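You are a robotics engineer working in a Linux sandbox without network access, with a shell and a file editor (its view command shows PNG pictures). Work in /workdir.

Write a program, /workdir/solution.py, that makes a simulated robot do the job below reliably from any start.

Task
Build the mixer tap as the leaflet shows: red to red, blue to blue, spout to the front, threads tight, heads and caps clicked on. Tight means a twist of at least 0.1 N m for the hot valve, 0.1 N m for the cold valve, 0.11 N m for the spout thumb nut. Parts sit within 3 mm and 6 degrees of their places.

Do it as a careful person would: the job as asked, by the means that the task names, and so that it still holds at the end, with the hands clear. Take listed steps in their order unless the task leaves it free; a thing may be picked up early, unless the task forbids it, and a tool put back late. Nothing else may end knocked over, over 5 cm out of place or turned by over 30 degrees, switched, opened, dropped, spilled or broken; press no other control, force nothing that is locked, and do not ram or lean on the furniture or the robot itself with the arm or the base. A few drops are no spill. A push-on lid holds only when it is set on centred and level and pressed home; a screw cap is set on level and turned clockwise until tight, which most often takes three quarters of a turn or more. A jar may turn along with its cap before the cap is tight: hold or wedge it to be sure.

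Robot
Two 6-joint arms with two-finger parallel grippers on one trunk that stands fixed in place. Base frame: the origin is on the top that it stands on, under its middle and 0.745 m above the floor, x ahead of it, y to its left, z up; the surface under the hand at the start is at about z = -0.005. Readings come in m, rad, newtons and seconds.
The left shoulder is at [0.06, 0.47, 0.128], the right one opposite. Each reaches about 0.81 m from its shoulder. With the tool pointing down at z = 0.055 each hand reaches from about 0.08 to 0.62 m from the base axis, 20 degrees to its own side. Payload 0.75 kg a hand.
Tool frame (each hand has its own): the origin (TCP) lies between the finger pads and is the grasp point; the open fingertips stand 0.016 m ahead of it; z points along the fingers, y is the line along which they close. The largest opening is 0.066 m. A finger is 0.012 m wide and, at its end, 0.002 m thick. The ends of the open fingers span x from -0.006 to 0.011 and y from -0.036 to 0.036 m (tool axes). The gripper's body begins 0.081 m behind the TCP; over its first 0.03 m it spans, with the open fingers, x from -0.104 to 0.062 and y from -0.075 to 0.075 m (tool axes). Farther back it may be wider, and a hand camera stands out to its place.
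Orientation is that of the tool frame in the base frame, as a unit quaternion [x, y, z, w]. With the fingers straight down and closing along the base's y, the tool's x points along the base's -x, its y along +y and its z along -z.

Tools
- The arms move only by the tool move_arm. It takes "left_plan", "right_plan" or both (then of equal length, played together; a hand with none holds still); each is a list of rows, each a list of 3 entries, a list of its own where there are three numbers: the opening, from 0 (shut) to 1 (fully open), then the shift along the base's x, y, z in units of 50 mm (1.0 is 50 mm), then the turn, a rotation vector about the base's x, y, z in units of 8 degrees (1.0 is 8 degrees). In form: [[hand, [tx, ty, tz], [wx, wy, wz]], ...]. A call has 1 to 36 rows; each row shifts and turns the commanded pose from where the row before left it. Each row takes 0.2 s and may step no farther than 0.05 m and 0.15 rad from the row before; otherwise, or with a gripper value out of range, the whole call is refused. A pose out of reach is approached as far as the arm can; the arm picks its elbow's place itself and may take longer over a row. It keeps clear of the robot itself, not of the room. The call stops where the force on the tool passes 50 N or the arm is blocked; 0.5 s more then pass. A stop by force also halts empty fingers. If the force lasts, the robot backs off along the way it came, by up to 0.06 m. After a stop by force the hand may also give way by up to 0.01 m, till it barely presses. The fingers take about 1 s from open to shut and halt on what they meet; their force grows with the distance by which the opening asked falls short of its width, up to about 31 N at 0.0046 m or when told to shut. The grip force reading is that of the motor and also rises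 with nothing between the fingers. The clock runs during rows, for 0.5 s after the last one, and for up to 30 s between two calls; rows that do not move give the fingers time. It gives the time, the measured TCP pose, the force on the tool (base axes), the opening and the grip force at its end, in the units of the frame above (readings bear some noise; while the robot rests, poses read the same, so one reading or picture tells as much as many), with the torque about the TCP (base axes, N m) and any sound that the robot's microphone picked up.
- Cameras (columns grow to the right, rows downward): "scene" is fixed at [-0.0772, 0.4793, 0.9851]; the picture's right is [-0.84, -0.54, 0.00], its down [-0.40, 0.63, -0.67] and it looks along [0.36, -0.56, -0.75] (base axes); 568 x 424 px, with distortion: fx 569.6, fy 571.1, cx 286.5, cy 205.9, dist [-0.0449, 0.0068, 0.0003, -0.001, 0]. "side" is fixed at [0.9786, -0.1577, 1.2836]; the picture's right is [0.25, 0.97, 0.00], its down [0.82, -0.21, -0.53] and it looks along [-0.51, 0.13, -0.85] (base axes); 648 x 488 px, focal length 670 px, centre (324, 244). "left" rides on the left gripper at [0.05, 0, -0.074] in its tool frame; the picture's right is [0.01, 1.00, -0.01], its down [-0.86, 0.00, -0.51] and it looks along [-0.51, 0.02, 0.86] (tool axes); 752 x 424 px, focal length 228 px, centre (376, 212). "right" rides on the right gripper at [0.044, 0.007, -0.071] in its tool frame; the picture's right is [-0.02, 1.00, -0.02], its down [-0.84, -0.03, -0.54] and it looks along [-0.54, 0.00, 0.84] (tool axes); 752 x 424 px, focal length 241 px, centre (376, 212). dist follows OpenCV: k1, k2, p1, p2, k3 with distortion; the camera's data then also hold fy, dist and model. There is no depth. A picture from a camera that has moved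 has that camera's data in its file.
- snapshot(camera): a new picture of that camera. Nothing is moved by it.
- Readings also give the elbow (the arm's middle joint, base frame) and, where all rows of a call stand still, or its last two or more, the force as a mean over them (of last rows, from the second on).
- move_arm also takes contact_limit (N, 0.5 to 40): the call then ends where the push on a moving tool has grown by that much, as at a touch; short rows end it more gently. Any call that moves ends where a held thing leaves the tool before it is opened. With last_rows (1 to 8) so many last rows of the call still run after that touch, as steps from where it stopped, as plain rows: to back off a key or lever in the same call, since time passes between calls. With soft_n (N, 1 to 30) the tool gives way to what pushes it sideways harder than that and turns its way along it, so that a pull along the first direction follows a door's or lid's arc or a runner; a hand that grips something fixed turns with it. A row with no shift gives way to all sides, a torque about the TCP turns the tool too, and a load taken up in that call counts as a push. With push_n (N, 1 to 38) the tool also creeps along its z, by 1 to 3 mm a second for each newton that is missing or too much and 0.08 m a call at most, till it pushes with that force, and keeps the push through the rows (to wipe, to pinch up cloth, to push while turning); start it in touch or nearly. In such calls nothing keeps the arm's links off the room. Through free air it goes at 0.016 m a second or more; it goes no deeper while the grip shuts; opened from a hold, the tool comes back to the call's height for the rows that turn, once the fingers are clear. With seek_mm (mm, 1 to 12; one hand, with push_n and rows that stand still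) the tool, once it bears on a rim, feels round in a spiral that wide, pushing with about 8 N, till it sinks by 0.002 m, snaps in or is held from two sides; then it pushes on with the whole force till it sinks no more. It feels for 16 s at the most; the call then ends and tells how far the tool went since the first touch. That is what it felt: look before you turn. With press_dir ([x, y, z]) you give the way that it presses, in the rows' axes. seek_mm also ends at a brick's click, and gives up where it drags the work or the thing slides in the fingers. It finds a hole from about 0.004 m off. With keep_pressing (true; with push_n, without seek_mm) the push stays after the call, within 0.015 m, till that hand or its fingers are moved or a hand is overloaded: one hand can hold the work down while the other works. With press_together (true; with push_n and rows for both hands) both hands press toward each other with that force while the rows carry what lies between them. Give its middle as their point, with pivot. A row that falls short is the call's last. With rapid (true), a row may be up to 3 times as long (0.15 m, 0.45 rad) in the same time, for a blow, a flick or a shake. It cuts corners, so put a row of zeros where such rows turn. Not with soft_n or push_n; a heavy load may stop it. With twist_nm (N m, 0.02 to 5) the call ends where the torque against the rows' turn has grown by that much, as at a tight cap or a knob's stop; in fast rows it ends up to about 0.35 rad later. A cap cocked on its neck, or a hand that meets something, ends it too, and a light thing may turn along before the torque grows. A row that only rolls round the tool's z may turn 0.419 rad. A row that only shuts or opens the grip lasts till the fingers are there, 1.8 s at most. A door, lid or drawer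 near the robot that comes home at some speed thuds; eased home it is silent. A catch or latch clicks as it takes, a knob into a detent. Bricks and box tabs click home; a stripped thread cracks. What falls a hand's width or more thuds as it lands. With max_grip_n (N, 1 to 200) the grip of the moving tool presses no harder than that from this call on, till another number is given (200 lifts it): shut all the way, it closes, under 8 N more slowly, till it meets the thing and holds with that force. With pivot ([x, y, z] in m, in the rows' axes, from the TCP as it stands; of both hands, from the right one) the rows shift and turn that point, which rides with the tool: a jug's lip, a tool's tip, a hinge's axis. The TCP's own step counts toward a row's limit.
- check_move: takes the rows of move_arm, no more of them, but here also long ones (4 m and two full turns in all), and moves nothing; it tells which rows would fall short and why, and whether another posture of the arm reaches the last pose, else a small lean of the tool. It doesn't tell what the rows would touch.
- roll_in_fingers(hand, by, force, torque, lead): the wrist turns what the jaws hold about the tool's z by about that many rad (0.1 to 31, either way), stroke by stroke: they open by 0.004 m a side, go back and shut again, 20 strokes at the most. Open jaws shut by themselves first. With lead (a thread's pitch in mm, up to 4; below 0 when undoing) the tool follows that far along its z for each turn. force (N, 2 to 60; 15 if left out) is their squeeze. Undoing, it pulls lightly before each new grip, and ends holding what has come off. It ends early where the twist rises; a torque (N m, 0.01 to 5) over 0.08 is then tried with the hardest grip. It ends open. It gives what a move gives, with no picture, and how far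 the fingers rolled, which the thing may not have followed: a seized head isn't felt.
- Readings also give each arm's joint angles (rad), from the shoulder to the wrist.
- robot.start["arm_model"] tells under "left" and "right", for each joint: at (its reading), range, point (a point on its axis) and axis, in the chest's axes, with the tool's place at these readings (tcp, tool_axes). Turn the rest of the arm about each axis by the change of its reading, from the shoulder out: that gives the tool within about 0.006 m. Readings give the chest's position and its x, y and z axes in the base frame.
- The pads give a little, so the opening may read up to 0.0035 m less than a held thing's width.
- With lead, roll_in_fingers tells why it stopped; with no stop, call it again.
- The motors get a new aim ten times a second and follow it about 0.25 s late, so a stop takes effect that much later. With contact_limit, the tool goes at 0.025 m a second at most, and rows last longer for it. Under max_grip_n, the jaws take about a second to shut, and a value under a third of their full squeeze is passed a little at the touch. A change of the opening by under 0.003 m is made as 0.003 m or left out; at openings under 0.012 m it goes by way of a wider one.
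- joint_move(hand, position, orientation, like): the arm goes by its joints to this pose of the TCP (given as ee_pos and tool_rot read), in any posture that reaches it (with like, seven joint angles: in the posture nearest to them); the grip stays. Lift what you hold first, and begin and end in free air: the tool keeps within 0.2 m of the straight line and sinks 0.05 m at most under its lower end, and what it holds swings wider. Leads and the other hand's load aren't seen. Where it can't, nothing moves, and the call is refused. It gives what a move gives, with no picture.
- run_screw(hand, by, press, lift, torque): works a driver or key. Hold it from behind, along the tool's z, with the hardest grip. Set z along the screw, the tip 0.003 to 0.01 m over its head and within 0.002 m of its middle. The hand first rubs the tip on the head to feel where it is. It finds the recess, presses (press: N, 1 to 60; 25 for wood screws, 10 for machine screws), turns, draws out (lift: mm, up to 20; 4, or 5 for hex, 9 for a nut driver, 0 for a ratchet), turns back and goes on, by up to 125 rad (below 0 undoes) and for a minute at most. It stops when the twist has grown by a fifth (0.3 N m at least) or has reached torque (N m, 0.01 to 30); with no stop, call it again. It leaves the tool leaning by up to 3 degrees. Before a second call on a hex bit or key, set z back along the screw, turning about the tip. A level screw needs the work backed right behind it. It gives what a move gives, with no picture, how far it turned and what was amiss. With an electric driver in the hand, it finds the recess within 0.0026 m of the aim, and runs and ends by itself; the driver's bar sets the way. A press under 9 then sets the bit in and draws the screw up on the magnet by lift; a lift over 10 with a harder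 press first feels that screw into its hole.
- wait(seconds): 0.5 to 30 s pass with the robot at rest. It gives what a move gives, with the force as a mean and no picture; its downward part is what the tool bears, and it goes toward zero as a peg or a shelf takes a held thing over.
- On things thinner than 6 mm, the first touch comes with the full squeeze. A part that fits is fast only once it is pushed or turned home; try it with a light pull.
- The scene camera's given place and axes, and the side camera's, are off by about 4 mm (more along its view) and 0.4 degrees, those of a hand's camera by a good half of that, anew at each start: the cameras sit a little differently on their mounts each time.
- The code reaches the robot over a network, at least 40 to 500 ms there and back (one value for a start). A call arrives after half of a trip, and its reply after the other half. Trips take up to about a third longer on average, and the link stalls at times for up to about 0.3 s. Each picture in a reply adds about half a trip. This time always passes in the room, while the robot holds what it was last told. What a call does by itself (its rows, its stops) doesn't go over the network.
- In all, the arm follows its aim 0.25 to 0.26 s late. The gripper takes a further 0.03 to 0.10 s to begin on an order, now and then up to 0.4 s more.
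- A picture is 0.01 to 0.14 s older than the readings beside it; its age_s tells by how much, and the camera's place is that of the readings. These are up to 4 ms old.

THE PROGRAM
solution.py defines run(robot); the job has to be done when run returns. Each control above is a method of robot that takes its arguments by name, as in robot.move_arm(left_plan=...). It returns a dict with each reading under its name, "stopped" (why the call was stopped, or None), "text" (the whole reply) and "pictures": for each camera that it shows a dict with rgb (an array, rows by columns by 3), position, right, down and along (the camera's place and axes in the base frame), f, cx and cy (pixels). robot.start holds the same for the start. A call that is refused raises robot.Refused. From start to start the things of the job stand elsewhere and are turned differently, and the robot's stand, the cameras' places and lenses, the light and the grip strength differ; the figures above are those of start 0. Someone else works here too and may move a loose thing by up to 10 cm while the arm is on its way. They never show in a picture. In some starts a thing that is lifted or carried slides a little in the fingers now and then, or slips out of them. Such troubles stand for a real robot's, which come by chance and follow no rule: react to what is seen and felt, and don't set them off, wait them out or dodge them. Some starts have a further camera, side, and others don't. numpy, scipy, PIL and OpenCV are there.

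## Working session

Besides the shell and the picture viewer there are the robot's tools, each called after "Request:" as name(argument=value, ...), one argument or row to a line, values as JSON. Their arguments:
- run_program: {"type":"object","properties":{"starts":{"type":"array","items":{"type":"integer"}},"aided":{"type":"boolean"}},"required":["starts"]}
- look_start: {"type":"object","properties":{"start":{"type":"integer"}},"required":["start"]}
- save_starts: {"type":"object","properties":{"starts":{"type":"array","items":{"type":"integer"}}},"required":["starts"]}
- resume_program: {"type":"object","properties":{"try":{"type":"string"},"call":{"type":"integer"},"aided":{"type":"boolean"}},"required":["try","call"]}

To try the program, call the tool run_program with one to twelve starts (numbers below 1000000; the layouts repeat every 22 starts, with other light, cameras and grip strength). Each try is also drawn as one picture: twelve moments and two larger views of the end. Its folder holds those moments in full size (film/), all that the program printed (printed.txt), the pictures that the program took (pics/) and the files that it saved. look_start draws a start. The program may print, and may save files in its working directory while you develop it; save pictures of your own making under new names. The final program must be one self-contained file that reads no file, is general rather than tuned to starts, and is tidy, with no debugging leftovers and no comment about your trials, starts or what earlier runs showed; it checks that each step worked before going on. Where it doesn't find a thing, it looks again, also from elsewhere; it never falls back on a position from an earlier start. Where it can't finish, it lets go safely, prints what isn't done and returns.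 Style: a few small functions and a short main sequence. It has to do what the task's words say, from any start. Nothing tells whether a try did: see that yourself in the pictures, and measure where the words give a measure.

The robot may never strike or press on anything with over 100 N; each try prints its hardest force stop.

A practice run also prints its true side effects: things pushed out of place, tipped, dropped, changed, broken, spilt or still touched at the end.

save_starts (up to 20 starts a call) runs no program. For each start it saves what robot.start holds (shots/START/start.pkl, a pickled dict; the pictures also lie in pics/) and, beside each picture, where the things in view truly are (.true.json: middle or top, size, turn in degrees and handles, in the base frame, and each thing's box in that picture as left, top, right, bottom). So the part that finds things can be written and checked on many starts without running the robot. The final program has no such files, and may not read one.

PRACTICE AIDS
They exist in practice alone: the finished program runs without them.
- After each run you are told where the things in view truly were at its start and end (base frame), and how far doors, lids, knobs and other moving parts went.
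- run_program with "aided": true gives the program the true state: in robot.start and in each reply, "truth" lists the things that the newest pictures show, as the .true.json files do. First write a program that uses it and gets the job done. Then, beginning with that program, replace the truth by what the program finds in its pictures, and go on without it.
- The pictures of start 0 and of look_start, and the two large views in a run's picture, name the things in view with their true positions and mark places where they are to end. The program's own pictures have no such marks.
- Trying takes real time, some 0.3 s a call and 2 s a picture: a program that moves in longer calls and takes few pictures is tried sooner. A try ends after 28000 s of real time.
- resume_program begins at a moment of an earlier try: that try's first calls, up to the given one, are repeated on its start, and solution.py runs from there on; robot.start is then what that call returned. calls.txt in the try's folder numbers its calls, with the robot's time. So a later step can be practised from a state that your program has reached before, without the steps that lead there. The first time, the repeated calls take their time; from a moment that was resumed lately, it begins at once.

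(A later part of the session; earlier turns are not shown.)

```bash
cd /workdir; ls; cat mk.sh; wc -l src/*; cat src/60_parts.py
```

```text
__pycache__
dev
mk.sh
pics
runs
shots
solution.py
src
start0
v
#!/bin/sh
# mk.sh [experiment] : builds solution.py with the practice hooks
cd /workdir; cat src/[1-9]*.py $1 dev/debug.py > solution.py; python -m py_compile solution.py
   82 src/10_geometry.py
  143 src/20_shapes.py
  148 src/30_view.py
  239 src/40_arm.py
   85 src/50_bench.py
  153 src/60_parts.py
  342 src/70_work.py
   47 src/80_main.py
 1239 total
# ---------------------------------------------------------------- finding the parts

UPRIGHT = [pose()]
LEANING = [spin(Z, way * DEG) @ pose((-7.5, 0, 2), -Y * 33 * DEG) for way in range(0, 360, 20)]
LYING = [spin(Z, way * DEG) @ spin(Y, tilt * DEG) for way in range(0, 360, 15) for tilt in (62, 88, 103)]
TIPPED = [spin(Z, way * DEG) @ spin(Y, tilt * DEG) for tilt in range(20, 181, 20)
          for way in np.linspace(0, 360, int(16 * np.sin(tilt * DEG)) + 1, endpoint=False)]


@dataclass(eq=False)
class Part:
    name: str
    shape: Shape
    seat: np.ndarray            # its pose in the finished tap
    proud: float                # how far above that it is let go
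    rise: float                 # how far above that it meets what guides it
    hold: float                 # the height on its axis at which it is gripped
    depth: float                # how far the fingertips reach beyond that
    width: float
    fasten: callable = None
    colour: tuple = None
    aside: float = 0            # how far off its axis it is gripped
    peg: np.ndarray = None      # its pose on the board's peg for it
    rests: list = field(default_factory=lambda: UPRIGHT)
    pose: np.ndarray = None
    in_hand: np.ndarray = None
    misses: list = field(default_factory=list)  # where it was looked for in vain

    def __post_init__(self):
        self.handle = np.array([self.aside, 0, self.hold])
        self.gape = self.width + (9 if self.aside else 12)

    def lies_at(self, T, height):
        """Whether it lies on the axis of the pose T, within that height of it."""
        if self.pose is None or T is None:
            return False
        miss = inv(T) @ self.pose
        return bool(norm(miss[:2, 3]) < 5 and abs(miss[2, 3]) < height and lean(miss) < 12 * DEG)


def kit():
    """The parts in the leaflet's order."""
    def stack(name, colour, y):
        return [Part(name + " seal", SEAL, pose((0, y, 94.3)), 4.5, 0, 2, 4.5, 4.7, centre, aside=16.6, peg=pose((-100, y / 0.9, 8))),
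                Part(name + " valve", valve_shape(colour), pose((0, y, 83.4)), 5, 9, 25.5, 6, 29, tighten, colour, rests=LYING),
                Part(name + " shroud", SHROUD, pose((0, y, 99.4)), 0, 26, 12, 7, 42),
                Part(name + " head", head_shape(colour), pose((0, y, 121.7)), 5.3, 17, 13, 7, 46, press, colour),
                Part(name + " cap", cap_shape(colour), pose((0, y, 148.7)), 1.3, 4, 11, 4, 20.5, press, colour)]

    return [*(part for pair in zip(stack("hot", RED, 90), stack("cold", BLUE, -90)) for part in pair),
            Part("bearing", BEARING, pose(Z * 89.6), 3, 42, 2.5, 4, 38, peg=pose((-50, -262, 8))),
            Part("spout", SPOUT, pose(Z * 94.6), 0, 40, 26, 9, 36, swivel, peg=pose((100, 64, 0.6), Z * 90 * DEG) @ spin(Y, 2 * DEG)),
            Part("thumb nut", NUT, pose(Z * 134.6), 7.5, 5, 8.5, 5.5, 32.5, tighten)]


def spots(bench, views):
    """Places with edges all ways round that no known thing accounts for, the clearest first."""
    ground = np.moveaxis(np.mgrid[-330.0:330:3, -480:480:3, :1], 0, -1).reshape(-1, 3)
    ground[:, 2] = floor(ground) + 12
    known, tensor, weights = bench.obstacles(), 0, 1e-6
    for view in views:
        shown = view.sample(cv2.erode(view.clear, np.ones((5, 5))), ground) > 0
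        shown[shown] = ~hidden(ground[shown], view.T[:3, 3], known)
        weight = (shown * (200 / norm(ground - view.T[:3, 3], axis=1)) ** 4).reshape(220, -1)
        top = view.sample(cv2.GaussianBlur(view.log, (0, 0), 1), ground).reshape(220, -1, 3)
        dx, dy = np.gradient(top, axis=(0, 1))
        products = np.dstack([(a * b).sum(2) for a, b in ((dx, dx), (dx, dy), (dy, dy))])
        tensor += products / (products[..., ::2].sum(2, keepdims=True) + 0.015) * weight[..., None]
        weights += weight
    xx, xy, yy = cv2.split(cv2.GaussianBlur(tensor / (weights + 0.03)[..., None], (0, 0), 5))
    roundness = (xx + yy - np.hypot(xx - yy, 2 * xy)) / 2
    peaks = (roundness == cv2.dilate(roundness, np.ones((9, 9)))) & (roundness > 0.04)
    peaks = np.flatnonzero(peaks.ravel() & (distance(ground, known) > 1))
    return ground[peaks[np.argsort(-roundness.flat[peaks])[:16]]]


def nearest_views(views, place, known):
    """The views that show the ground round this place, the best first."""
    def worth(view):
        points = place + RING[::6] * 18
        shown = view.sample(view.clear, points) & ~hidden(points, view.T[:3, 3], known)
        return (shown.mean() - 0.5) / norm(view.T[:3, 3] - place) ** 2

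    return sorted((view for view in views if worth(view) > 0), key=worth, reverse=True)


def refine(shape, T, spread, views, known):
    """The pose near T that fits all the views."""
    for view in views[::-1]:
        found, information, quality = view.track([(shape, T)], known, T, spread)
        if quality > 0.3:
            T, spread = found, inv(inv(spread) + information) + doubt(T, (0.5, 0.5, 0.5), (1, 1, 1))
    return T


def recognise(part, place, families, views, known):
    """The best fit from each family of like poses round a place: how well the views bear it out, and the pose."""
    def likeness(poses, blur, others):
        T = poses[len(poses) // 2]
        scores = [view.scores(view.edges([(part.shape, T)], others, T), poses, blur) for view in views[:2]]
        return np.mean(scores + [view.overlaps(part.shape, part.colour, mask, poses) for view, mask in zip(views, masks)], 0)

    views = nearest_views(views, place, known)[:3]
    masks = [view.paint(part.colour, place, known) for view in views[:2] if part.colour]
    if not views or masks and np.sum(masks) < 20:
        return []
    guesses = sorted((max(zip(likeness(poses, 2, []), poses), key=by_score) for poses in families), key=by_score)
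    found = [refine(part.shape, T, doubt(T, (2, 2, 2), [2 + 8 * (lean(T) > 0.1)] * 3), views, known) for _, T in guesses[-8:]]
    trust = 0.75 ** sum(norm((miss - place)[:2]) < 25 for miss in part.misses)
    return [(trust * likeness(T[None], 1, known)[0], T) for T in found]


def identify(bench, part, places, views, turns):
    """How well the part fits at best, resting at any of the places with any of the turns; and that pose."""
    known, fits = bench.obstacles(), [(0, None)]
    grid = poses_of(np.mgrid[-24:25:2.5, -24:25:2.5, :1, :1, :1, :1].reshape(6, -1).T)
    points = np.vstack([skin(part.shape), (part.aside, 0, part.hold)])
    for place in places[distance(places, known) > 1]:
        families = (resting(part.shape, grid @ pose(place) @ turn @ pose(-points.mean(0))) for turn in turns)
        fits += [fit for fit in recognise(part, place, families, views, known) if distance(apply(fit[1], points), known).min() > -4]
    return max(fits, key=by_score)


def take_stock(bench):
    """Looks over the whole bench and finds the parts that lie about."""
    pictures = bench.robot.start["pictures"]
    bench.state[:5] = max(find_board(pictures[name]) for name in ("scene", "side") if name in pictures)[1]
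    views = list(bench.survey(0))
    for part in bench.parts:
        part.pose = part.peg
    for part in sorted(bench.parts, key=lambda part: (not part.colour, len(part.rests), -part.width)):
        if part.pose is None:
            part.pose = identify(bench, part, spots(bench, views), views, part.rests)[1]
    hot, cold = (part for part in bench.parts if part.shape is SHROUD)
    if hot.pose is not None and cold.pose is not None and hot.pose[1, 3] < cold.pose[1, 3]:
        hot.pose, cold.pose = cold.pose, hot.pose


def search(bench, part):
    """Looks all over the bench for a part that is not where it was thought to be."""
    views = list(bench.survey(12))
    places = spots(bench, views)
    score, tipped = identify(bench, part, places, views, TIPPED if part.hold > 3 else LEANING[::2])
    fits = [identify(bench, part, places, views, part.rests), (0.8 * score, tipped)]
    for T, turns in ((part.peg, UPRIGHT + LEANING * bool(part.aside)), (pose(Z * part.proud) @ part.seat, UPRIGHT)):
        if T is not None:
            fits += recognise(part, apply(T, Z * (part.hold + 9)), (T @ turns)[:, None], views, bench.obstacles())
    score, T = max(fits, key=by_score)
    if score < 0.15:
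        raise Trouble("it is nowhere to be seen")
    part.pose = T
```

```bash
cd /workdir; cat src/10_geometry.py src/20_shapes.py src/30_view.py
```

```text
"""Builds the mixer tap in the leaflet's order.

Lengths are in mm. The work is planned in the board's frame (origin on its top, x away from the
robot) at the kit's nominal size; every hand picture ties the soft arms to that frame anew.
"""
from dataclasses import dataclass, field, replace
from itertools import product
from operator import itemgetter

import cv2
import numpy as np
from numpy.linalg import inv, norm
from scipy.spatial.transform import Rotation

DEG = np.pi / 180
X, Y, Z = np.eye(3)
RANDOM = np.random.default_rng(0)
by_score = itemgetter(0)


class Trouble(Exception):
    """A step did not work."""


# ---------------------------------------------------------------- poses

def pose(place=(0, 0, 0), turn=(0, 0, 0)):
    T = np.eye(4)
    T[:3, :3] = cv2.Rodrigues(np.array(turn, float))[0]
    T[:3, 3] = place
    return T


def spin(axis, angle):
    return pose(turn=axis * angle)


def apply(T, points):
    shift = T[:3, 3] if T.ndim == 2 else T[:, None, :3, 3]
    return points @ np.swapaxes(T[..., :3, :3], -1, -2) + shift


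def twist(T):
    return np.r_[T[:3, 3], Rotation.from_matrix(T[:3, :3]).as_rotvec()]


def poses_of(twists):
    T = np.tile(np.eye(4), (len(twists), 1, 1))
    T[:, :3, :3], T[:, :3, 3] = Rotation.from_rotvec(twists[:, 3:]).as_matrix(), twists[:, :3]
    return T


def slopes(function, x):
    """How the pose function(x) shifts and turns in its own frame with each entry of x."""
    back = inv(function(x))
    return np.array([twist(back @ function(x + step)) for step in np.eye(len(x)) * 1e-5]).T / 1e-5


def doubt(T, shifts, turns):
    """The covariance of the pose T in its own frame, from mm and degrees along the outer frame's axes."""
    axes = np.kron(np.eye(2), T[:3, :3])
    return axes.T @ np.diag(np.r_[shifts, np.radians(turns)] ** 2) @ axes


def lean(T):
    return np.arccos(np.clip(T[2, 2], -1, 1))


def heading(T):
    return np.arctan2(T[1, 0] - T[0, 1], T[0, 0] + T[1, 1])


def wrap(angle, period=2 * np.pi):
    return (angle + period / 2) % period - period / 2


def kalman(x, P, H, surprise, information):
    gain = P @ H.T @ information @ inv(np.eye(len(H)) + H @ P @ H.T @ information)
    P = P - gain @ H @ P
    return x + gain @ surprise, (P + P.T) / 2


# ---------------------------------------------------------------- shapes

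# How the log of red, green and blue differs between the inside and the outside of an edge.
ANY, WARM, COOL = (0, 0, 0), (1, 0, -1), (-1, 0, 1)
RED, BLUE, GOLD = (0.75, -1.15, 0.4), (-0.6, 0, 0.6), (0, 1.2, -1.2)
DARK, LIGHT = (-0.2, -0.2, -0.2), (0.2, 0.2, 0.2)
RING = np.array([(np.cos(angle), np.sin(angle), 0) for angle in np.arange(0, 360, 4) * DEG])


@dataclass
class Shape:
    solids: list = field(default_factory=list)  # cylinders: radius, foot, top, cue of the outline or None
    rims: list = field(default_factory=list)    # circles: radius, height, cue[, inside lies below (1) or above (-1)]
    boxes: list = field(default_factory=list)   # lowest corner, highest corner, cue of the top's edge or None
    lines: list = field(default_factory=list)   # start, end, way to the outside, cue
    tubes: list = field(default_factory=list)   # start, end, radius
    arcs: list = field(default_factory=list)    # radius, height, cue, the half toward the eye (1) or away from it (-1)


def port_shape(colour):
    return Shape([(25, 34, 40.5, None), (19, 40, 94.3, None), (19.15, 78.6, 90, colour), (13.7, 94, 97.2, None)],
                 [(24.8, 40.6, ANY), (19.15, 78.6, colour, -1), (19.15, 90, colour, 1), (13.7, 97.1, GOLD)])


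def valve_shape(colour):
    return Shape([(7.5, 0, 2, None), (9.2, 1.5, 14, ANY), (9.5, 2.3, 8.2, colour), (16.2, 14, 17, ANY),
                  (14, 17, 30, None), (11.9, 30, 33, colour), (3.9, 33, 59, ANY)],
                 [(8, 0, ANY, -1), (9.5, 2.3, colour, -1), (9.5, 8.2, colour, 1), (16.2, 14, ANY),
                  (11.9, 30, colour, -1), (11.9, 33, colour, 1), (3.3, 59.5, ANY, 1)])


def head_shape(colour):
    return Shape([(23, 0, 20, colour), (21, 20, 26, None), (18, 26, 32, None)], [(18, 32, ANY), (8.2, 32, colour)])


def cap_shape(colour):
    return Shape([(7, 0, 5.5, None), (10.4, 5.5, 15.6, colour)], arcs=[(9.9, 16, colour, -1), (10.4, 5.7, colour, 1)])


def finger_shape(opening):
    """The outline of both fingers, in the frame of their tips."""
    lines = [((15.1, 18.2, -37.1), (8, 2.95, -2), (1, 0.3, 0.3)), ((6, 0.25, 0.1), (-0.5, 0.25, 0), (0, -1, 0.3)),
             ((-3.4, 0.55, -3), (-15.9, 4, -37.1), (-0.3, -1, 0))]
    return Shape(lines=[((a + Y * opening / 2) * side, (b + Y * opening / 2) * side, np.multiply(out, side), DARK)
                        for a, b, out in lines for side in ((1, 1, 1), (1, -1, 1))])


BOARD = Shape(boxes=[((-135, -300, -12), (135, 300, 0), WARM), ((-35, -125, 0), (35, 125, 34), ANY),
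                     ((-10, -90, 56), (10, 90, 80), None)])
BLOCK = Shape(rims=[(10.3, 18.2, DARK)], boxes=[((-17, -17, 0), (17, 17, 18.2), ANY)])
POST = Shape([(19.5, 48, 89.6, None), (8.4, 89.6, 134, GOLD), (3, 134, 146, None)], [(19.4, 89.6, ANY), (8.4, 134, ANY)])
SEAL = Shape([(18.8, 0, 4, None)], arcs=[(18.6, 0, DARK, 1), (18.6, 4, DARK, -1), (14.2, 4, LIGHT, 1)])
PEG = Shape([(17, 0, 8, None), (13.1, 8, 15, None)])
BEARING = Shape([(19.1, 0, 5, None)], [(19.1, 5, ANY), (9.9, 5, ANY), (19.1, 0, ANY)])
SHROUD = Shape([(21.5, 0, 22, None)], [(21.5, 22, ANY), (4.7, 22, ANY)])
NUT = Shape([(16.6, 0, 13.5, None), (14, 13.5, 18, None)], [(13.5, 18, ANY), (16.6, 13.5, ANY)])
BEND = np.array([(19, 0, 27), (46, 0, 27), (132, 0, 47), (149, 0, 30), (149, 0, 3)]) * (-1, 1, 1)
SPOUT = Shape([(18.2, 0, 39, None)], [(18.2, 39, ANY), (9.3, 39, ANY)], tubes=[(a, b, 8) for a, b in zip(BEND, BEND[1:])])
ROOM = Shape(boxes=[((-2000, -2000, -200), (2000, 2000, -12), None)]
             + [((165 + 0.68 * z, -225, -12), (370, 225, z), None) for z in range(0, 270, 20)])
MAST = Shape([(52, 0, 55, None), (40, 55, 115, None), (24, 115, 700, None)])
PEDESTAL = Shape([(65, 0, 85, None), (88, 85, 200, None)], boxes=[((-200, -102, -20), (102, 102, 5), None)])
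FIXED = [(BOARD, pose()), (POST, pose()), (port_shape(RED), pose(Y * 90)), (port_shape(BLUE), pose(Y * -90)),
         (BLOCK, pose((-90, 180, 0))), (BLOCK, pose((-90, -180, 0)))]


def contour(shape, eye):
    """Rows of point, step along the edge, way to the outside and cue, in the shape's frame."""
    lines, rows = list(shape.lines), []
    for radius, height, cue, *side in shape.rims:
        rows.append((RING * radius + Z * height, np.cross(Z, RING) * radius * 4 * DEG, Z * side[0] if side else RING, cue))
    for radius, height, cue, half in shape.arcs:
        arc = RING[(RING @ eye - radius) * half > 0]
        rows.append((arc * radius + Z * height, np.cross(Z, arc) * radius * 4 * DEG, arc, cue))
    for (radius, foot, top, cue), side in product(shape.solids, (-1, 1)):
        if cue and norm(eye[:2]) > radius:
            way = spin(Z, np.arctan2(eye[1], eye[0]) + side * np.arccos(radius / norm(eye[:2])))[:3, 0]
            lines.append((way * radius + Z * foot, way * radius + Z * top, way, cue))
    for (start, end, radius), side in product(shape.tubes, (-1, 1)):
        way = np.cross(end - start, eye - start) * side
        lines.append((start + way * radius / norm(way), end + way * radius / norm(way), way / norm(way), ANY))
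    for (x, y, _), (far_x, far_y, top), cue in shape.boxes:
        if cue:
            corners = np.array([(x, y, top), (far_x, y, top), (far_x, far_y, top), (x, far_y, top)])
            lines += zip(corners, np.roll(corners, 1, 0), (-X, -Y, X, Y), [cue] * 4)
    for start, end, outside, cue in lines:
        count = int(norm(np.subtract(end, start)) / 1.5) + 1
        step = np.subtract(end, start) / count
        rows.append((start + (np.arange(count)[:, None] + 0.5) * step, step, outside, cue))
    return np.vstack([np.hstack(np.broadcast_arrays(*row)) for row in rows])


def hidden(points, eye, bodies):
    """Which points lie behind one of the bodies (pairs of shape and pose)."""
    behind = np.zeros(len(points), bool)
    for shape, T in bodies:
        start = apply(inv(T), points)
        ray = apply(inv(T), eye) - start + 1e-9
        nearest = -(start[:, :2] * ray[:, :2]).sum(1) / (ray[:, :2] ** 2).sum(1)
        for radius, foot, top, _ in shape.solids:
            first, last = np.sort(np.clip((np.array([[foot + 0.2], [top - 0.2]]) - start[:, 2]) / ray[:, 2], 0, 1), 0)
            passing = start[:, :2] + np.clip(nearest, first, last)[:, None] * ray[:, :2]
            behind |= (last > first) & (norm(passing, axis=1) < radius - 0.3)
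        for low, high, _ in shape.boxes:
            first, last = np.sort([(np.add(low, 0.3) - start) / ray, (np.add(high, -0.3) - start) / ray], 0)
            behind |= last.min(1).clip(0, 1) > first.max(1).clip(0, 1)
    return behind


def distance(points, bodies):
    """How far each point lies from the nearest of the bodies; below zero inside one."""
    nearest = np.full(points.shape[:-1], np.inf)
    for shape, T in bodies:
        local = apply(inv(T), points)
        out, up = np.hypot(local[..., 0], local[..., 1]), local[..., 2]
        gaps = [np.stack([out - radius, np.maximum(foot - up, up - top)]) for radius, foot, top, _ in shape.solids]
        gaps += [np.moveaxis(np.maximum(low - local, local - high), -1, 0) for low, high, _ in shape.boxes]
        for start, end, radius in shape.tubes:
            share = ((local - start) @ (end - start) / norm(end - start) ** 2).clip(0, 1)
            gaps.append(norm(local - start - share[..., None] * (end - start), axis=-1)[None] - radius)
        for gap in gaps:
            nearest = np.minimum(nearest, np.sqrt((gap.clip(0) ** 2).sum(0)) + np.minimum(gap.max(0), 0))
    return nearest


def skin(shape):
    """Points that span the shape."""
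    rings = [RING[::6] * radius + Z * height for radius, foot, top, _ in shape.solids for height in (foot, top)]
    return np.vstack(rings + [np.linspace(start, end, 6) - Z * radius for start, end, radius in shape.tubes])


def floor(points):
    """The height of the board or the table under each point."""
    return np.where((np.abs(points[..., :2]) < (135, 300)).all(-1), 0, -12)


def resting(shape, T):
    """The pose (or poses) T, let down till the shape touches the floor."""
    points, T = apply(T, skin(shape)), T.copy()
    T[..., 2, 3] += (floor(points) - points[..., 2]).max(-1)
    return T


# ---------------------------------------------------------------- pictures

def camera_pose(picture):
    axes = np.array([picture[name] for name in ("right", "down", "along")]).T
    return pose(np.array(picture["position"]) * 1000, Rotation.from_matrix(axes).as_rotvec())


class View:
    """A picture with its camera's pose T."""

    def __init__(self, picture, T):
        self.T = T
        self.focal = np.array([picture["f"], picture.get("fy", picture["f"])])
        self.centre = np.array([picture["cx"], picture["cy"]]) - 0.5
        self.bend = picture.get("dist", (0, 0))
        self.rgb = cv2.GaussianBlur(picture["rgb"].astype(np.float32), (0, 0), 0.8)
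        self.log = np.log(self.rgb + 24)
        self.clear = np.pad(np.ones(np.array(self.rgb.shape[:2]) - 6, np.uint8), 3)
        self.gradients = {}

    def pixels(self, local):
        flat = local[..., :2] / np.maximum(local[..., 2:], 1)
        if self.bend[0]:
            r2 = np.minimum((flat ** 2).sum(-1, keepdims=True), 1)
            flat = flat * (1 + self.bend[0] * r2 + self.bend[1] * r2 ** 2)
        return np.clip(flat * self.focal + self.centre, -9e3, 9e3)

    def at(self, image, uv):
        u, v = np.moveaxis(np.rint(uv).astype(int), -1, 0)
        return image[v.clip(0, image.shape[0] - 1), u.clip(0, image.shape[1] - 1)]

    def sample(self, image, points):
        return self.at(image, self.pixels(apply(inv(self.T), points)))

    def cover(self, local):
        """Marks what lies behind the hull of these points (camera frame) as hidden."""
        cv2.fillConvexPoly(self.clear, cv2.convexHull(self.pixels(local).round().astype(np.int32)), 0)

    def project(self, edges, T):
        """Pixels, outward normals and lengths of the edges of a thing at pose (or poses) T."""
        T = inv(self.T) @ T
        uv, ahead, outside = (self.pixels(apply(T, edges[:, :3] + step)) for step in (0, edges[:, 3:6], edges[:, 6:9]))
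        length = norm(ahead - uv, axis=-1) + 1e-9
        normal = (ahead - uv)[..., ::-1] * (1, -1) / length[..., None]
        return uv, normal * np.sign((normal * (outside - uv)).sum(-1, keepdims=True)), length

    def edges(self, bodies, others, frame, spacing=3):
        """The bodies' edges that show, about `spacing` pixels apart, in the given frame."""
        rows, eye = [], self.T[:3, 3]
        for shape, T in bodies:
            local, M = contour(shape, apply(inv(T), eye)), inv(frame) @ T
            rows.append(np.c_[apply(M, local[:, :3]), local[:, 3:6] @ M[:3, :3].T, local[:, 6:9] @ M[:3, :3].T, local[:, 9:]])
        rows = np.vstack(rows)
        uv, _, length = self.project(rows, frame)
        rows = rows[(self.at(self.clear, uv) > 0) & (np.diff(np.cumsum(length) // spacing, prepend=0) > 0)]
        return rows[~hidden(apply(frame, rows[:, :3]), eye, [*bodies, *others])]

    def scores(self, edges, poses, blur):
        """For each of some like poses, how well the picture bears out the edges: 0 for not at all, at most 1."""
        if blur not in self.gradients:
            soft = cv2.GaussianBlur(self.log, (0, 0), blur) * np.hypot(blur, 1) / 10
            self.gradients[blur] = np.dstack([cv2.Sobel(soft, -1, k, 1 - k) * self.clear[..., None] for k in (1, 0)])
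        result, cue = [], edges[:, 9:].astype(np.float32)
        nu, nv = self.project(edges, poses[len(poses) // 2])[1].astype(np.float32).T[..., None]
        for batch in np.array_split(inv(self.T) @ poses, len(poses) * len(edges) // 100000 + 1):
            du, dv = np.split(self.at(self.gradients[blur], self.pixels(apply(batch, edges[:, :3]))), 2, -1)
            across, along = du * nu + dv * nv, du * nv - dv * nu
            power, stray, tint = (np.einsum("...i,...i", a, b) for a, b in ((across, across), (along, along), (across, cue)))
            score = np.maximum(power - 3 * stray, 0) / (power + 0.001) * np.where(cue.any(1), np.tanh(-tint / 0.02), 1)
            result.append(score.sum(-1) / max(len(edges), 12))
        return np.concatenate(result)

    def paint(self, colour, place, known):
        """A mask of where the colour shows round a place, but not on known things."""
        mask = ((self.log @ colour - 0.17) / 0.15).clip(0, 1) * self.clear
        (rows, columns), eye = np.nonzero(mask), self.T[:3, 3]
        rays = np.c_[(np.c_[columns, rows] - self.centre) / self.focal, np.ones(len(rows))] @ self.T[:3, :3].T
        points = eye + rays * (rays @ (place - eye) / (rays ** 2).sum(1))[:, None]
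        near = norm(points - place, axis=1) < 45
        near[near] = ~hidden(points[near] + rays[near] * 25, eye, [body for body in known if not body[0].boxes])
        mask[rows, columns] *= near
        return mask

    def overlaps(self, shape, colour, mask, poses):
        """For each of some like poses, how well the shape's faces of that colour cover the mask: 0 to 1."""
        T = inv(self.T) @ poses[len(poses) // 2]
        points = np.vstack([RING * (radius - max(up - top, 0)) + Z * min(up, top) for radius, foot, top, cue in shape.solids
                            if cue == colour for up in np.arange(foot + 0.4, top + radius, 0.8)])
        points, grain = points[~hidden(apply(T, points), np.zeros(3), [(shape, T)])], max(1, self.focal[0] / T[2, 3])
        points = points[np.unique(self.pixels(apply(T, points)) // grain @ (1, 1e4), return_index=True)[1]]
        return 2 * self.sample(mask, apply(poses, points)).sum(1) / (len(points) + mask.sum() / grain ** 2 + 1)

    def search(self, edges, T, spread):
        """The pose round T that the picture bears out best."""
        def scatter(count, share):
            return poses_of(RANDOM.multivariate_normal(np.zeros(6), spread, count, "ignore") * share)

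        edges, best, share = edges[::len(edges) // 120 + 1], T[None], 1.3
        span = np.median(norm(self.project(edges, T @ scatter(30, 1))[0] - self.project(edges, T)[0], axis=-1))
        while span * share > 1:
            count = int(np.clip(15 * (span * share) ** 2, 400, 8000))
            poses = np.insert(best[RANDOM.integers(len(best), size=count)] @ scatter(count, share), count // 2, best[0], 0)
            best = poses[np.argsort(-self.scores(edges, poses, int(np.clip(span * share / 3, 1, 3))))[:12]]
            share /= 2.2
        return best[0]

    def match(self, edges, T, reach):
        """The nearest strong edge across each modelled one: pixel, normal and weight."""
        uv, normal, _ = self.project(edges, T)
        offsets = np.arange(-reach - 1.5, reach + 1.6, 0.5)
        spots = (uv[:, None] + offsets[:, None] * normal[:, None]).astype(np.float32)
        rgb = cv2.remap(self.rgb, spots, None, cv2.INTER_CUBIC, borderMode=cv2.BORDER_REPLICATE).clip(0) + 24
        step = norm(rgb[:, 3:-1] - rgb[:, 1:-3], axis=2)
        before, here, after = step[:, :-2], step[:, 1:-1], step[:, 2:]
        change, cue = np.log(rgb[:, :-6] / rgb[:, 6:]), edges[:, None, 9:]
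        agree = np.where(cue.any(2), np.tanh((change * cue).sum(2) / 0.06).clip(0), 1)
        strength = np.tanh((norm(change, axis=2) - 0.05) / 0.25).clip(0) * agree * ((here > before) & (here >= after))
        best = np.arange(len(uv)), (strength * here ** 0.25 * np.exp(-(offsets[3:-3] / reach) ** 2)).argmax(1)
        shift = offsets[3:-3] + 0.25 * ((after - before) / np.maximum(2 * here - before - after, 1e-6)).clip(-1, 1)
        return uv + shift[best][:, None] * normal, normal, strength[best]

    def fit(self, edges, T, expected, spread):
        """Pulls the pose T onto the picture: pose, what the picture tells of it, and the share of edges found."""
        points, stiffness = edges[:, :3], inv(spread)
        moves = np.array([np.broadcast_to(a, points.shape) for a in np.eye(3)] + [np.cross(a, points) for a in np.eye(3)])
        for reach in (5, 4, 3, 2, 2):
            found, normal, strength = self.match(edges, T, reach)
            uv = self.pixels(apply(inv(self.T) @ T, points))
            J = ((self.pixels(apply(inv(self.T) @ T, points + 1e-4 * moves)) - uv) * normal).sum(2).T / 1e-4
            gap, strayed, change = ((found - uv) * normal).sum(1), twist(inv(expected) @ T), np.zeros(6)
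            for _ in range(4):
                close = 1 / (1 + ((gap - J @ change) * 3 / reach) ** 2)
                weighted = J.T * strength * close * 0.5
                change = np.linalg.solve(weighted @ J + stiffness, weighted @ gap - stiffness @ strayed)
            T = T @ pose(change[:3], change[3:])
        return T, weighted @ J, np.mean(np.minimum(3 * strength, 1) * close)

    def track(self, bodies, others, T, spread):
        """Where the frame T, which carries the bodies, truly is: as `fit` gives it."""
        edges = self.edges(bodies, others, T)
        if len(edges) >= 15:
            found = self.search(edges, T, spread)
            edges = self.edges([(shape, found @ inv(T) @ place) for shape, place in bodies], others, found)
            if len(edges) >= 15:
                return self.fit(edges, found, T, spread)
        return T, np.zeros((6, 6)), 0.0
```

```bash
cd /workdir; cat src/40_arm.py src/50_bench.py
```

```text
# ---------------------------------------------------------------- arms

TIPS = 16.4                 # the tool's frame here lies at the fingertips, this far ahead of the TCP
UPPER, CRANK, FORE, HAND = np.hypot(60, 300), np.arctan2(60, 300), 300, 200 + TIPS
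LOWEST = np.array([-3.0, -1.75, 0.42, -2.9, -1.75, -2.85])
HIGHEST = np.array([3.0, 1.17, 3.0, 2.9, 2.12, 2.85])
PARKED = np.array([0, -0.33, 1.6, 0, 1.87, 0])
DOWN = spin(Y, np.pi)
WIDE = 66
BLADE = np.array([(-3.3, -0.8, 1), (8.7, -0.8, 1), (8.7, 3, 1), (-23, 4.5, -55), (20, 4.5, -55), (20, 27, -55)])
KNUCKLE = np.array([(23, 8, -55), (23, 70, -52), (-25, 5, -70), (19, 70, -76), (-25, 70, -76)])
BODY = np.array([*product(range(-45, 41, 17), (-75, -60, -45, 45, 60, 75), (-97, -115, -135)),
                 *product(np.linspace(-104, 62, 11), range(-30, 31, 15), (-97, -135)),
                 *product((40, 62), (-20, 0, 20), (-85,)), *product((-25, 25), (-25, 25), range(-160, -260, -25))])


def forearm(side, q):
    return pose((60, 470 * side, 128), Z * q[0]) @ spin(Y, q[1]) @ pose((60, 0, 300), Y * q[2]) @ pose(Z * FORE)


def fingertips(side, q):
    return forearm(side, q) @ spin(Z, q[3]) @ spin(Y, q[4]) @ pose(Z * HAND, Z * q[5])


def joints(side, T, like):
    """The joint angles for the fingertips' pose T in the base frame, with the wrist's posture nearest to `like`."""
    x, y, z = apply(T, -Z * HAND) - (60, 470 * side, 128)
    bend = np.arccos(np.clip((x * x + y * y + z * z - UPPER ** 2 - FORE ** 2) / (2 * UPPER * FORE), -1, 1))
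    shoulder = np.arctan2(np.hypot(x, y), z) - np.arctan2(FORE * np.sin(bend), UPPER + FORE * np.cos(bend))
    q = [np.arctan2(y, x), shoulder - CRANK, bend + CRANK]
    R = inv(forearm(side, q)) @ T
    roll = like[3] + wrap(np.arctan2(R[1, 2], R[0, 2]) - like[3], np.pi)
    R = spin(Z, -roll) @ R
    return np.array([*q, roll, np.arctan2(R[0, 2], R[2, 2]), like[5] + wrap(np.arctan2(R[1, 0], R[1, 1]) - like[5])])


def gripper(opening):
    """Points on the outside of the fingers and the gripper's body."""
    finger = np.array([(x, opening / 2 + y, -z) for z in (0, 6, 13, 22, 33, 45, 58, 72)
                       for x in np.linspace(-2.3 - 0.3 * z, 7.7 + 0.2 * z, 3) for y in (1 + 0.2 * z, 2.4 + 0.45 * z)])
    return np.vstack([finger, finger * (1, -1, 1), BODY])


def on_board(state, T):
    """A pose in the base frame, given in the board's; the state begins with the board's place, heading and size."""
    T = inv(pose(state[:3], Z * state[3])) @ T
    T[:3, 3] /= state[4]
    return T


class Arm:
    """One arm. Its joints read off by errors that the bench learns, and trail their aim by sag and friction."""
    OFFSET = np.array([0.02, 0.012, 0.015, 0.04, 0.04, 0.05])
    DRIFT = np.array([0.0015, 0.003, 0.004, 0.003, 0.003, 0.003])
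    MOUNT = np.array([1.5, 1.5, 3, 0.004, 0.004, 0.004])
    SAG = np.array([0, 0.017, 0.008, 0, 0.001, 0])
    FRICTION = np.array([0.0045, 0.009, 0.007, 0.0025, 0.0025, 0.005])

    def __init__(self, bench, name, side):
        self.bench, self.name, self.side = bench, name, side
        self.offset, self.drift, self.shift = np.arange(18).reshape(3, 6) + (5 if side > 0 else 23)
        self.signs = np.array([-side, 1, 1, -side, 1, -side])
        self.sag, self.failures = self.SAG, []
        self.read(bench.robot.start)
        self.aim, self.seen, self.jaws, self.load, self.mount = self.q, self.q, WIDE, None, None

    def read(self, reply):
        """Takes the joints from a reply; the TCP's place is read more finely than they are."""
        q = np.delete(reply[self.name + "_joint angles"], 2) * self.signs
        miss = apply(inv(fingertips(self.side, q)), np.array(reply[self.name + "_ee_pos"]) * 1000) + Z * TIPS
        self.q = q + np.linalg.pinv(slopes(lambda v: fingertips(self.side, v) @ pose(-Z * TIPS), q)[:3]) @ miss
        self.opening, self.reply = reply[self.name + "_opening"] * 1000, reply
        self.force, self.torque = np.array(reply[self.name + "_wrist_force"]), np.array(reply[self.name + "_ft_torque"])

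    def call(self, control, **arguments):
        self.read(self.bench.call(control, **arguments))

    def frame(self, state, q):
        return fingertips(self.side, q + state[self.offset] + state[self.drift])

    def tool(self, q=None):
        return on_board(self.bench.state, self.frame(self.bench.state, self.q if q is None else q))

    def lens(self, state):
        return self.mount @ pose(*state[self.shift].reshape(2, 3))

    def solve(self, T, like=np.zeros(6)):
        state = self.bench.state
        T = pose(state[:3], Z * state[3]) @ pose(T[:3, 3] * (state[4] - 1)) @ T
        return joints(self.side, T, like) - state[self.offset] - state[self.drift]

    def reach(self, T, like):
        """Like `solve`, but the tool leans outward where the arm is too short for it."""
        q = self.solve(T, like)
        for angle in np.arange(1, 60) * DEG:
            if q[2] > LOWEST[2]:
                break
            across = spin(Z, q[0] - self.bench.state[3])[:3, 1]
            q = self.solve(pose(T[:3, 3], -across * angle) @ pose(-T[:3, 3]) @ T, like)
        return np.clip(q, LOWEST - 0.1, HIGHEST + 0.05)

    def play(self, aims, **options):
        rows, last = [], fingertips(self.side, self.aim) @ pose(-Z * TIPS)
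        for aim in aims:
            T = fingertips(self.side, aim) @ pose(-Z * TIPS)
            shift, turn = (T - last)[:3, 3] / 50, twist(T @ inv(last))[3:] / (8 * DEG)
            count = int(max(norm(shift), norm(turn))) + 1
            rows += [[float(self.jaws / WIDE), *np.round([shift / count, turn / count], 6).tolist()]] * count
            last = T
        for first in range(0, len(rows), 36):
            self.call("move_arm", **{self.name + "_plan": rows[first:first + 36]}, **options)
            if self.reply["stopped"]:
                self.aim = self.q - self.sag
                if "left the tool" not in self.reply["stopped"]:
                    raise Trouble(self.reply["stopped"])
                return self.jump(aims[-1])  # soft parts cause this stop too
        self.aim = aims[-1]

    def jump(self, aim):
        """Goes to an aim by the joints, which also makes it known again after a stop."""
        T = fingertips(self.side, aim) @ pose(-Z * TIPS)
        try:
            self.call("joint_move", hand=self.name, position=(T[:3, 3] / 1000).tolist(),
                      orientation=Rotation.from_matrix(T[:3, :3]).as_quat().tolist(),
                      like=np.insert(aim * self.signs, 2, 0).tolist())
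        except self.bench.robot.Refused:
            self.play(np.linspace(self.aim, aim, 16))
        self.aim = aim

    def note_sag(self, change, limit=0.018):
        self.sag = self.SAG + (self.sag + change - self.SAG).clip(-limit, limit)

    def follow(self, path, free=True):
        """Leads the joints along a path, making up for their sag and friction."""
        aims, way = [], np.zeros(6)
        for last, q in zip([self.q, *path], path):
            way = (way + (q - last) / 0.002).clip(-1, 1)
            aims.append(q - self.sag + way * self.FRICTION)
        self.play([*aims, aims[-1]])
        if free and np.abs(self.q - path[-1]).max() < 0.04:
            self.note_sag(0.6 * (self.q - path[-1]))

    def glide(self, T, step=20, free=True):
        """Moves the tool straight to T and slows down at the end."""
        start, path = self.tool(), [self.q]
        change = twist(inv(start) @ T)
        count = int(max(norm(change[:3]) / step, norm(change[3:]) / 0.1)) + 1
        for share in (*np.arange(1, count) / count, 1 - 0.3 / count, 1):
            path.append(self.reach(start @ pose(*change.reshape(2, 3) * share), path[-1]))
        self.follow(path[1:], free)

    def nudge(self, shift, **options):
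        """Shifts the aim without turning it, which the joints follow most smoothly."""
        shift, T = apply(spin(Z, self.bench.state[3]), shift), fingertips(self.side, self.aim)
        self.play([joints(self.side, pose(shift * share) @ T, self.aim) for share in (0.55, 0.85, 1)], **options)

    def inch(self, shift, free=True):
        """Moves the tool by a small shift; the aim goes farther, to take up the slack of friction."""
        J, before, order = np.kron(np.eye(2), self.tool()[:3, :3]) @ slopes(self.tool, self.q), self.q, shift
        slack = 0.75 * self.FRICTION
        for _ in range(12):
            strain = (self.aim + self.sag - self.q).clip(-slack, slack) + np.linalg.pinv(J)[:, :3] @ order
            order = order + 0.6 * (shift - J[:3] @ (strain - strain.clip(-slack, slack)))
        self.nudge(order)
        strain = self.aim + self.sag - self.q
        moved = self.q - before - (self.q - before).clip(-0.001, 0.001)
        self.note_sag(free * ((strain + 3 * moved).clip(-self.FRICTION, self.FRICTION) - strain))

    def creep(self, goal, within, up=Z):
        """Goes down to a point in short steps and corrects sideways as it goes."""
        held_up = 0
        for _ in range(16):
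            height = (self.tool()[:3, 3] - goal) @ up
            miss = goal + up * height - self.tool()[:3, 3]
            if held_up > 6 or height < 0.5 and norm(miss) < within:
                break
            drop = np.clip(height - 2 * max(norm(miss) - within, 0), 0, 3)
            self.inch((0.65 * miss).clip(-2.5, 2.5) - up * drop)
            held_up = max(0, held_up + (self.tool()[:3, 3] - goal) @ up - height + drop)

    def sink(self, goal, give):
        """Goes down to a point, or until something holds the tool `give` above its aim; it yields sideways."""
        held_up = 0
        while held_up < give and self.tool()[2, 3] > goal[2] + 0.8:
            miss = goal - self.tool()[:3, 3]
            self.inch(np.r_[0.5 * (miss - miss.clip(-0.7, 0.7))[:2], max(miss[2], -4)], free=False)
            held_up = max(0, held_up + self.tool()[2, 3] - goal[2] - max(0, -miss[2] - 4))
        if held_up > 2:
            self.nudge(Z * held_up)

    def clearance(self, tools, bodies):
        points = gripper(self.opening) / self.bench.state[4]
        if self.load:
            points = np.vstack([points, apply(self.load.in_hand, skin(self.load.shape))])
        return distance(apply(np.array(tools), points), bodies).min()

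    def travel(self, q):
        """Goes to these joint angles over whatever stands in the way, and no higher than it must."""
        ends, bodies, ways = [(self.tool(), self.q), (self.tool(q), q)], self.bench.obstacles(self.load), []
        for height in range(int(min(260, *(T[2, 3] for T, _ in ends))), 280, 20):
            up, over = (self.reach(pose(Z * max(height - T[2, 3], 0)) @ T, like) for T, like in ends)
            tools = [self.tool(v) for v in np.linspace(up, over, int(np.abs(over - up).max() / 0.04) + 2)]
            ways.append((min(self.clearance(tools, bodies), 20) - 0.01 * height, up, over))
        _, up, over = max(ways, key=by_score)
        if self.tool(up)[2, 3] > self.tool()[2, 3] + 1:
            self.glide(self.tool(up))
        self.note_sag(0, 0.006)
        for between in np.linspace(self.q, over, int(np.abs(over - self.q).max() / 1.3) + 2)[1:]:
            self.jump(between - self.sag)
        self.glide(ends[1][0])

    def grip(self, opening, **options):
        """Moves the fingers, after taking the strain out of the joints."""
        self.play([self.q - self.sag])
        self.jaws = opening
        self.play([self.aim] * 2, **options)

    def holds(self, part):
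        return abs(self.opening / self.bench.state[4] - part.width) < 1.5 + 0.08 * part.width

    def look(self):
        """Takes a picture with the hand's camera and learns from it where the hand truly is."""
        picture = self.bench.call("snapshot", camera=self.name)["pictures"][self.name]
        view = View(picture, None)
        if self.mount is None:
            self.mount = inv(fingertips(self.side, self.q)) @ camera_pose(picture)
            self.bench.learn(View(picture, None), self.lens, [(finger_shape(WIDE + 0.2), pose())], [])
        miss = twist(inv(fingertips(self.side, self.q) @ self.mount) @ camera_pose(picture)) * (1, 1, 1, 500, 500, 500)
        J = slopes(lambda q: fingertips(self.side, q) @ self.mount, self.q).T * (1, 1, 1, 500, 500, 500)
        self.q = self.q + np.linalg.solve(J @ J.T + 2500 * np.eye(6), J @ miss)
        for hull, side in product((BLADE, KNUCKLE), (1, -1)):
            view.cover(apply(inv(self.lens(self.bench.state)), (hull + Y * self.opening / 2) * (1, side, 1)))
        self.bench.fade(self.drift, self.DRIFT, 0.95 * np.exp(-norm(self.q - self.seen)))
        self.seen = self.q
        view.located = self.bench.learn(view, lambda state: on_board(state, self.frame(state, self.q) @ self.lens(state)),
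                                        FIXED, self.bench.loose())
        return view


# ---------------------------------------------------------------- the bench

def find_board(picture):
    """The board's place, heading and size, from the wood's colour in a fixed camera's picture; and how well it fits."""
    view = View(picture, camera_pose(picture))
    ground = np.moveaxis(np.mgrid[-100:720:4, -600:600:4, 7:8], 0, -1)[:, :, 0]
    warmth = view.sample(view.log @ WARM, ground)
    warmth = (warmth - np.median(warmth)).clip(0, 0.4).astype(np.float32) * view.sample(view.clear, ground)
    patch = np.moveaxis(np.mgrid[-220:221:4, -360:361:4, :1], 0, -1)[:, :, 0]
    found = []
    for turn, size in product(np.arange(-20, 21) * DEG, np.arange(0.9, 1.11, 0.02)):
        outline = floor(apply(spin(Z, -turn), patch) / (size + 0.005)).astype(np.float32)
        _, score, _, (column, row) = cv2.minMaxLoc(cv2.matchTemplate(warmth, outline, cv2.TM_CCOEFF_NORMED))
        found.append((score, [*ground[row, column] - patch[0, 0], turn, size]))
    return max(found)


class Bench:
    """What is known of the board's pose, the arms' errors and the parts."""

    def __init__(self, robot, parts):
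        self.robot, self.parts, self.sounds = robot, parts, ""
        self.arms = [Arm(self, "left", 1), Arm(self, "right", -1)]
        self.state = np.r_[0, 0, 0, 0, 1, np.zeros(36)]
        self.spread = np.diag(np.r_[10, 12, 5, DEG, 0.015, np.tile(np.r_[Arm.OFFSET, Arm.DRIFT, Arm.MOUNT], 2)] ** 2)

    def call(self, control, **arguments):
        reply = getattr(self.robot, control)(**arguments)
        self.sounds += reply["text"].partition("heard:")[2].partition("\n")[0]
        return reply

    def loose(self, but=None):
        return [(part.shape, part.pose) for part in self.parts if part.pose is not None and part is not but]

    def obstacles(self, but=None):
        robot = [(MAST, pose()), (PEDESTAL, pose((60, 470, 0))), (PEDESTAL, pose((60, -470, 0)))]
        pegs = [(PEG, pose(part.peg[:3, 3] * (1, 1, 0))) for part in self.parts if part.peg is not None]
        return [*FIXED, (ROOM, pose()), *pegs, *[(shape, on_board(self.state, T)) for shape, T in robot], *self.loose(but)]

    def arms_out(self):
        return [arm for arm in self.arms if np.abs(arm.q - PARKED).max() > 0.15]

    def make_way(self, but=None):
        for arm in self.arms_out():
            if arm is not but:
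                arm.travel(PARKED)

    def survey(self, stray):
        """Pictures of the whole bench, from places that differ each time by about `stray`."""
        for arm in self.arms:
            self.make_way(arm)
            arm.jaws = WIDE
            for x, y, turn in ((-20, 120, -75), (-130, 200, -10), (-20, 300, -90), (120, 200, -165)) + RANDOM.normal(0, stray, (4, 3)):
                arm.travel(arm.reach(pose((x, y * arm.side, 200), Z * turn * DEG * arm.side) @ DOWN, PARKED))
                view = arm.look()
                if view.located:
                    yield view

    def fade(self, entries, size, kept):
        """Lets some entries of the state wander, as they do with an arm's posture."""
        self.state[entries] *= kept
        self.spread[entries] *= kept
        self.spread[:, entries] *= kept
        self.spread[entries, entries] += (1 - kept ** 2) * size ** 2

    def learn(self, view, camera, bodies, others):
        """Corrects the state so that the bodies, seen from camera(state), lie where the view shows them."""
        def trial(shove):
            P = self.spread + np.diag(np.r_[shove, shove, 0, shove / 300, np.zeros(37)] ** 2)
            found, information, quality = view.track(bodies, others, view.T, H @ P @ H.T)
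            return quality - 0.027 * shove ** 0.5, found, information, P

        view.T, H, expected = camera(self.state), -slopes(camera, self.state), self.state
        quality, found, information, P = max(map(trial, (0.1, 5)), key=by_score)  # the board can slide
        if quality < 0.45:
            quality, found, information, P = trial(20)
        if quality > 0.45:
            for _ in range(2):
                surprise = twist(inv(view.T) @ found @ inv(view.T) @ camera(self.state)) + H @ (self.state - expected)
                self.state = expected + P @ H.T @ np.linalg.solve(H @ P @ H.T, surprise)
            self.spread = kalman(self.state, P, H, surprise, information)[1]
            view.T = camera(self.state)
        return quality > 0.45
```

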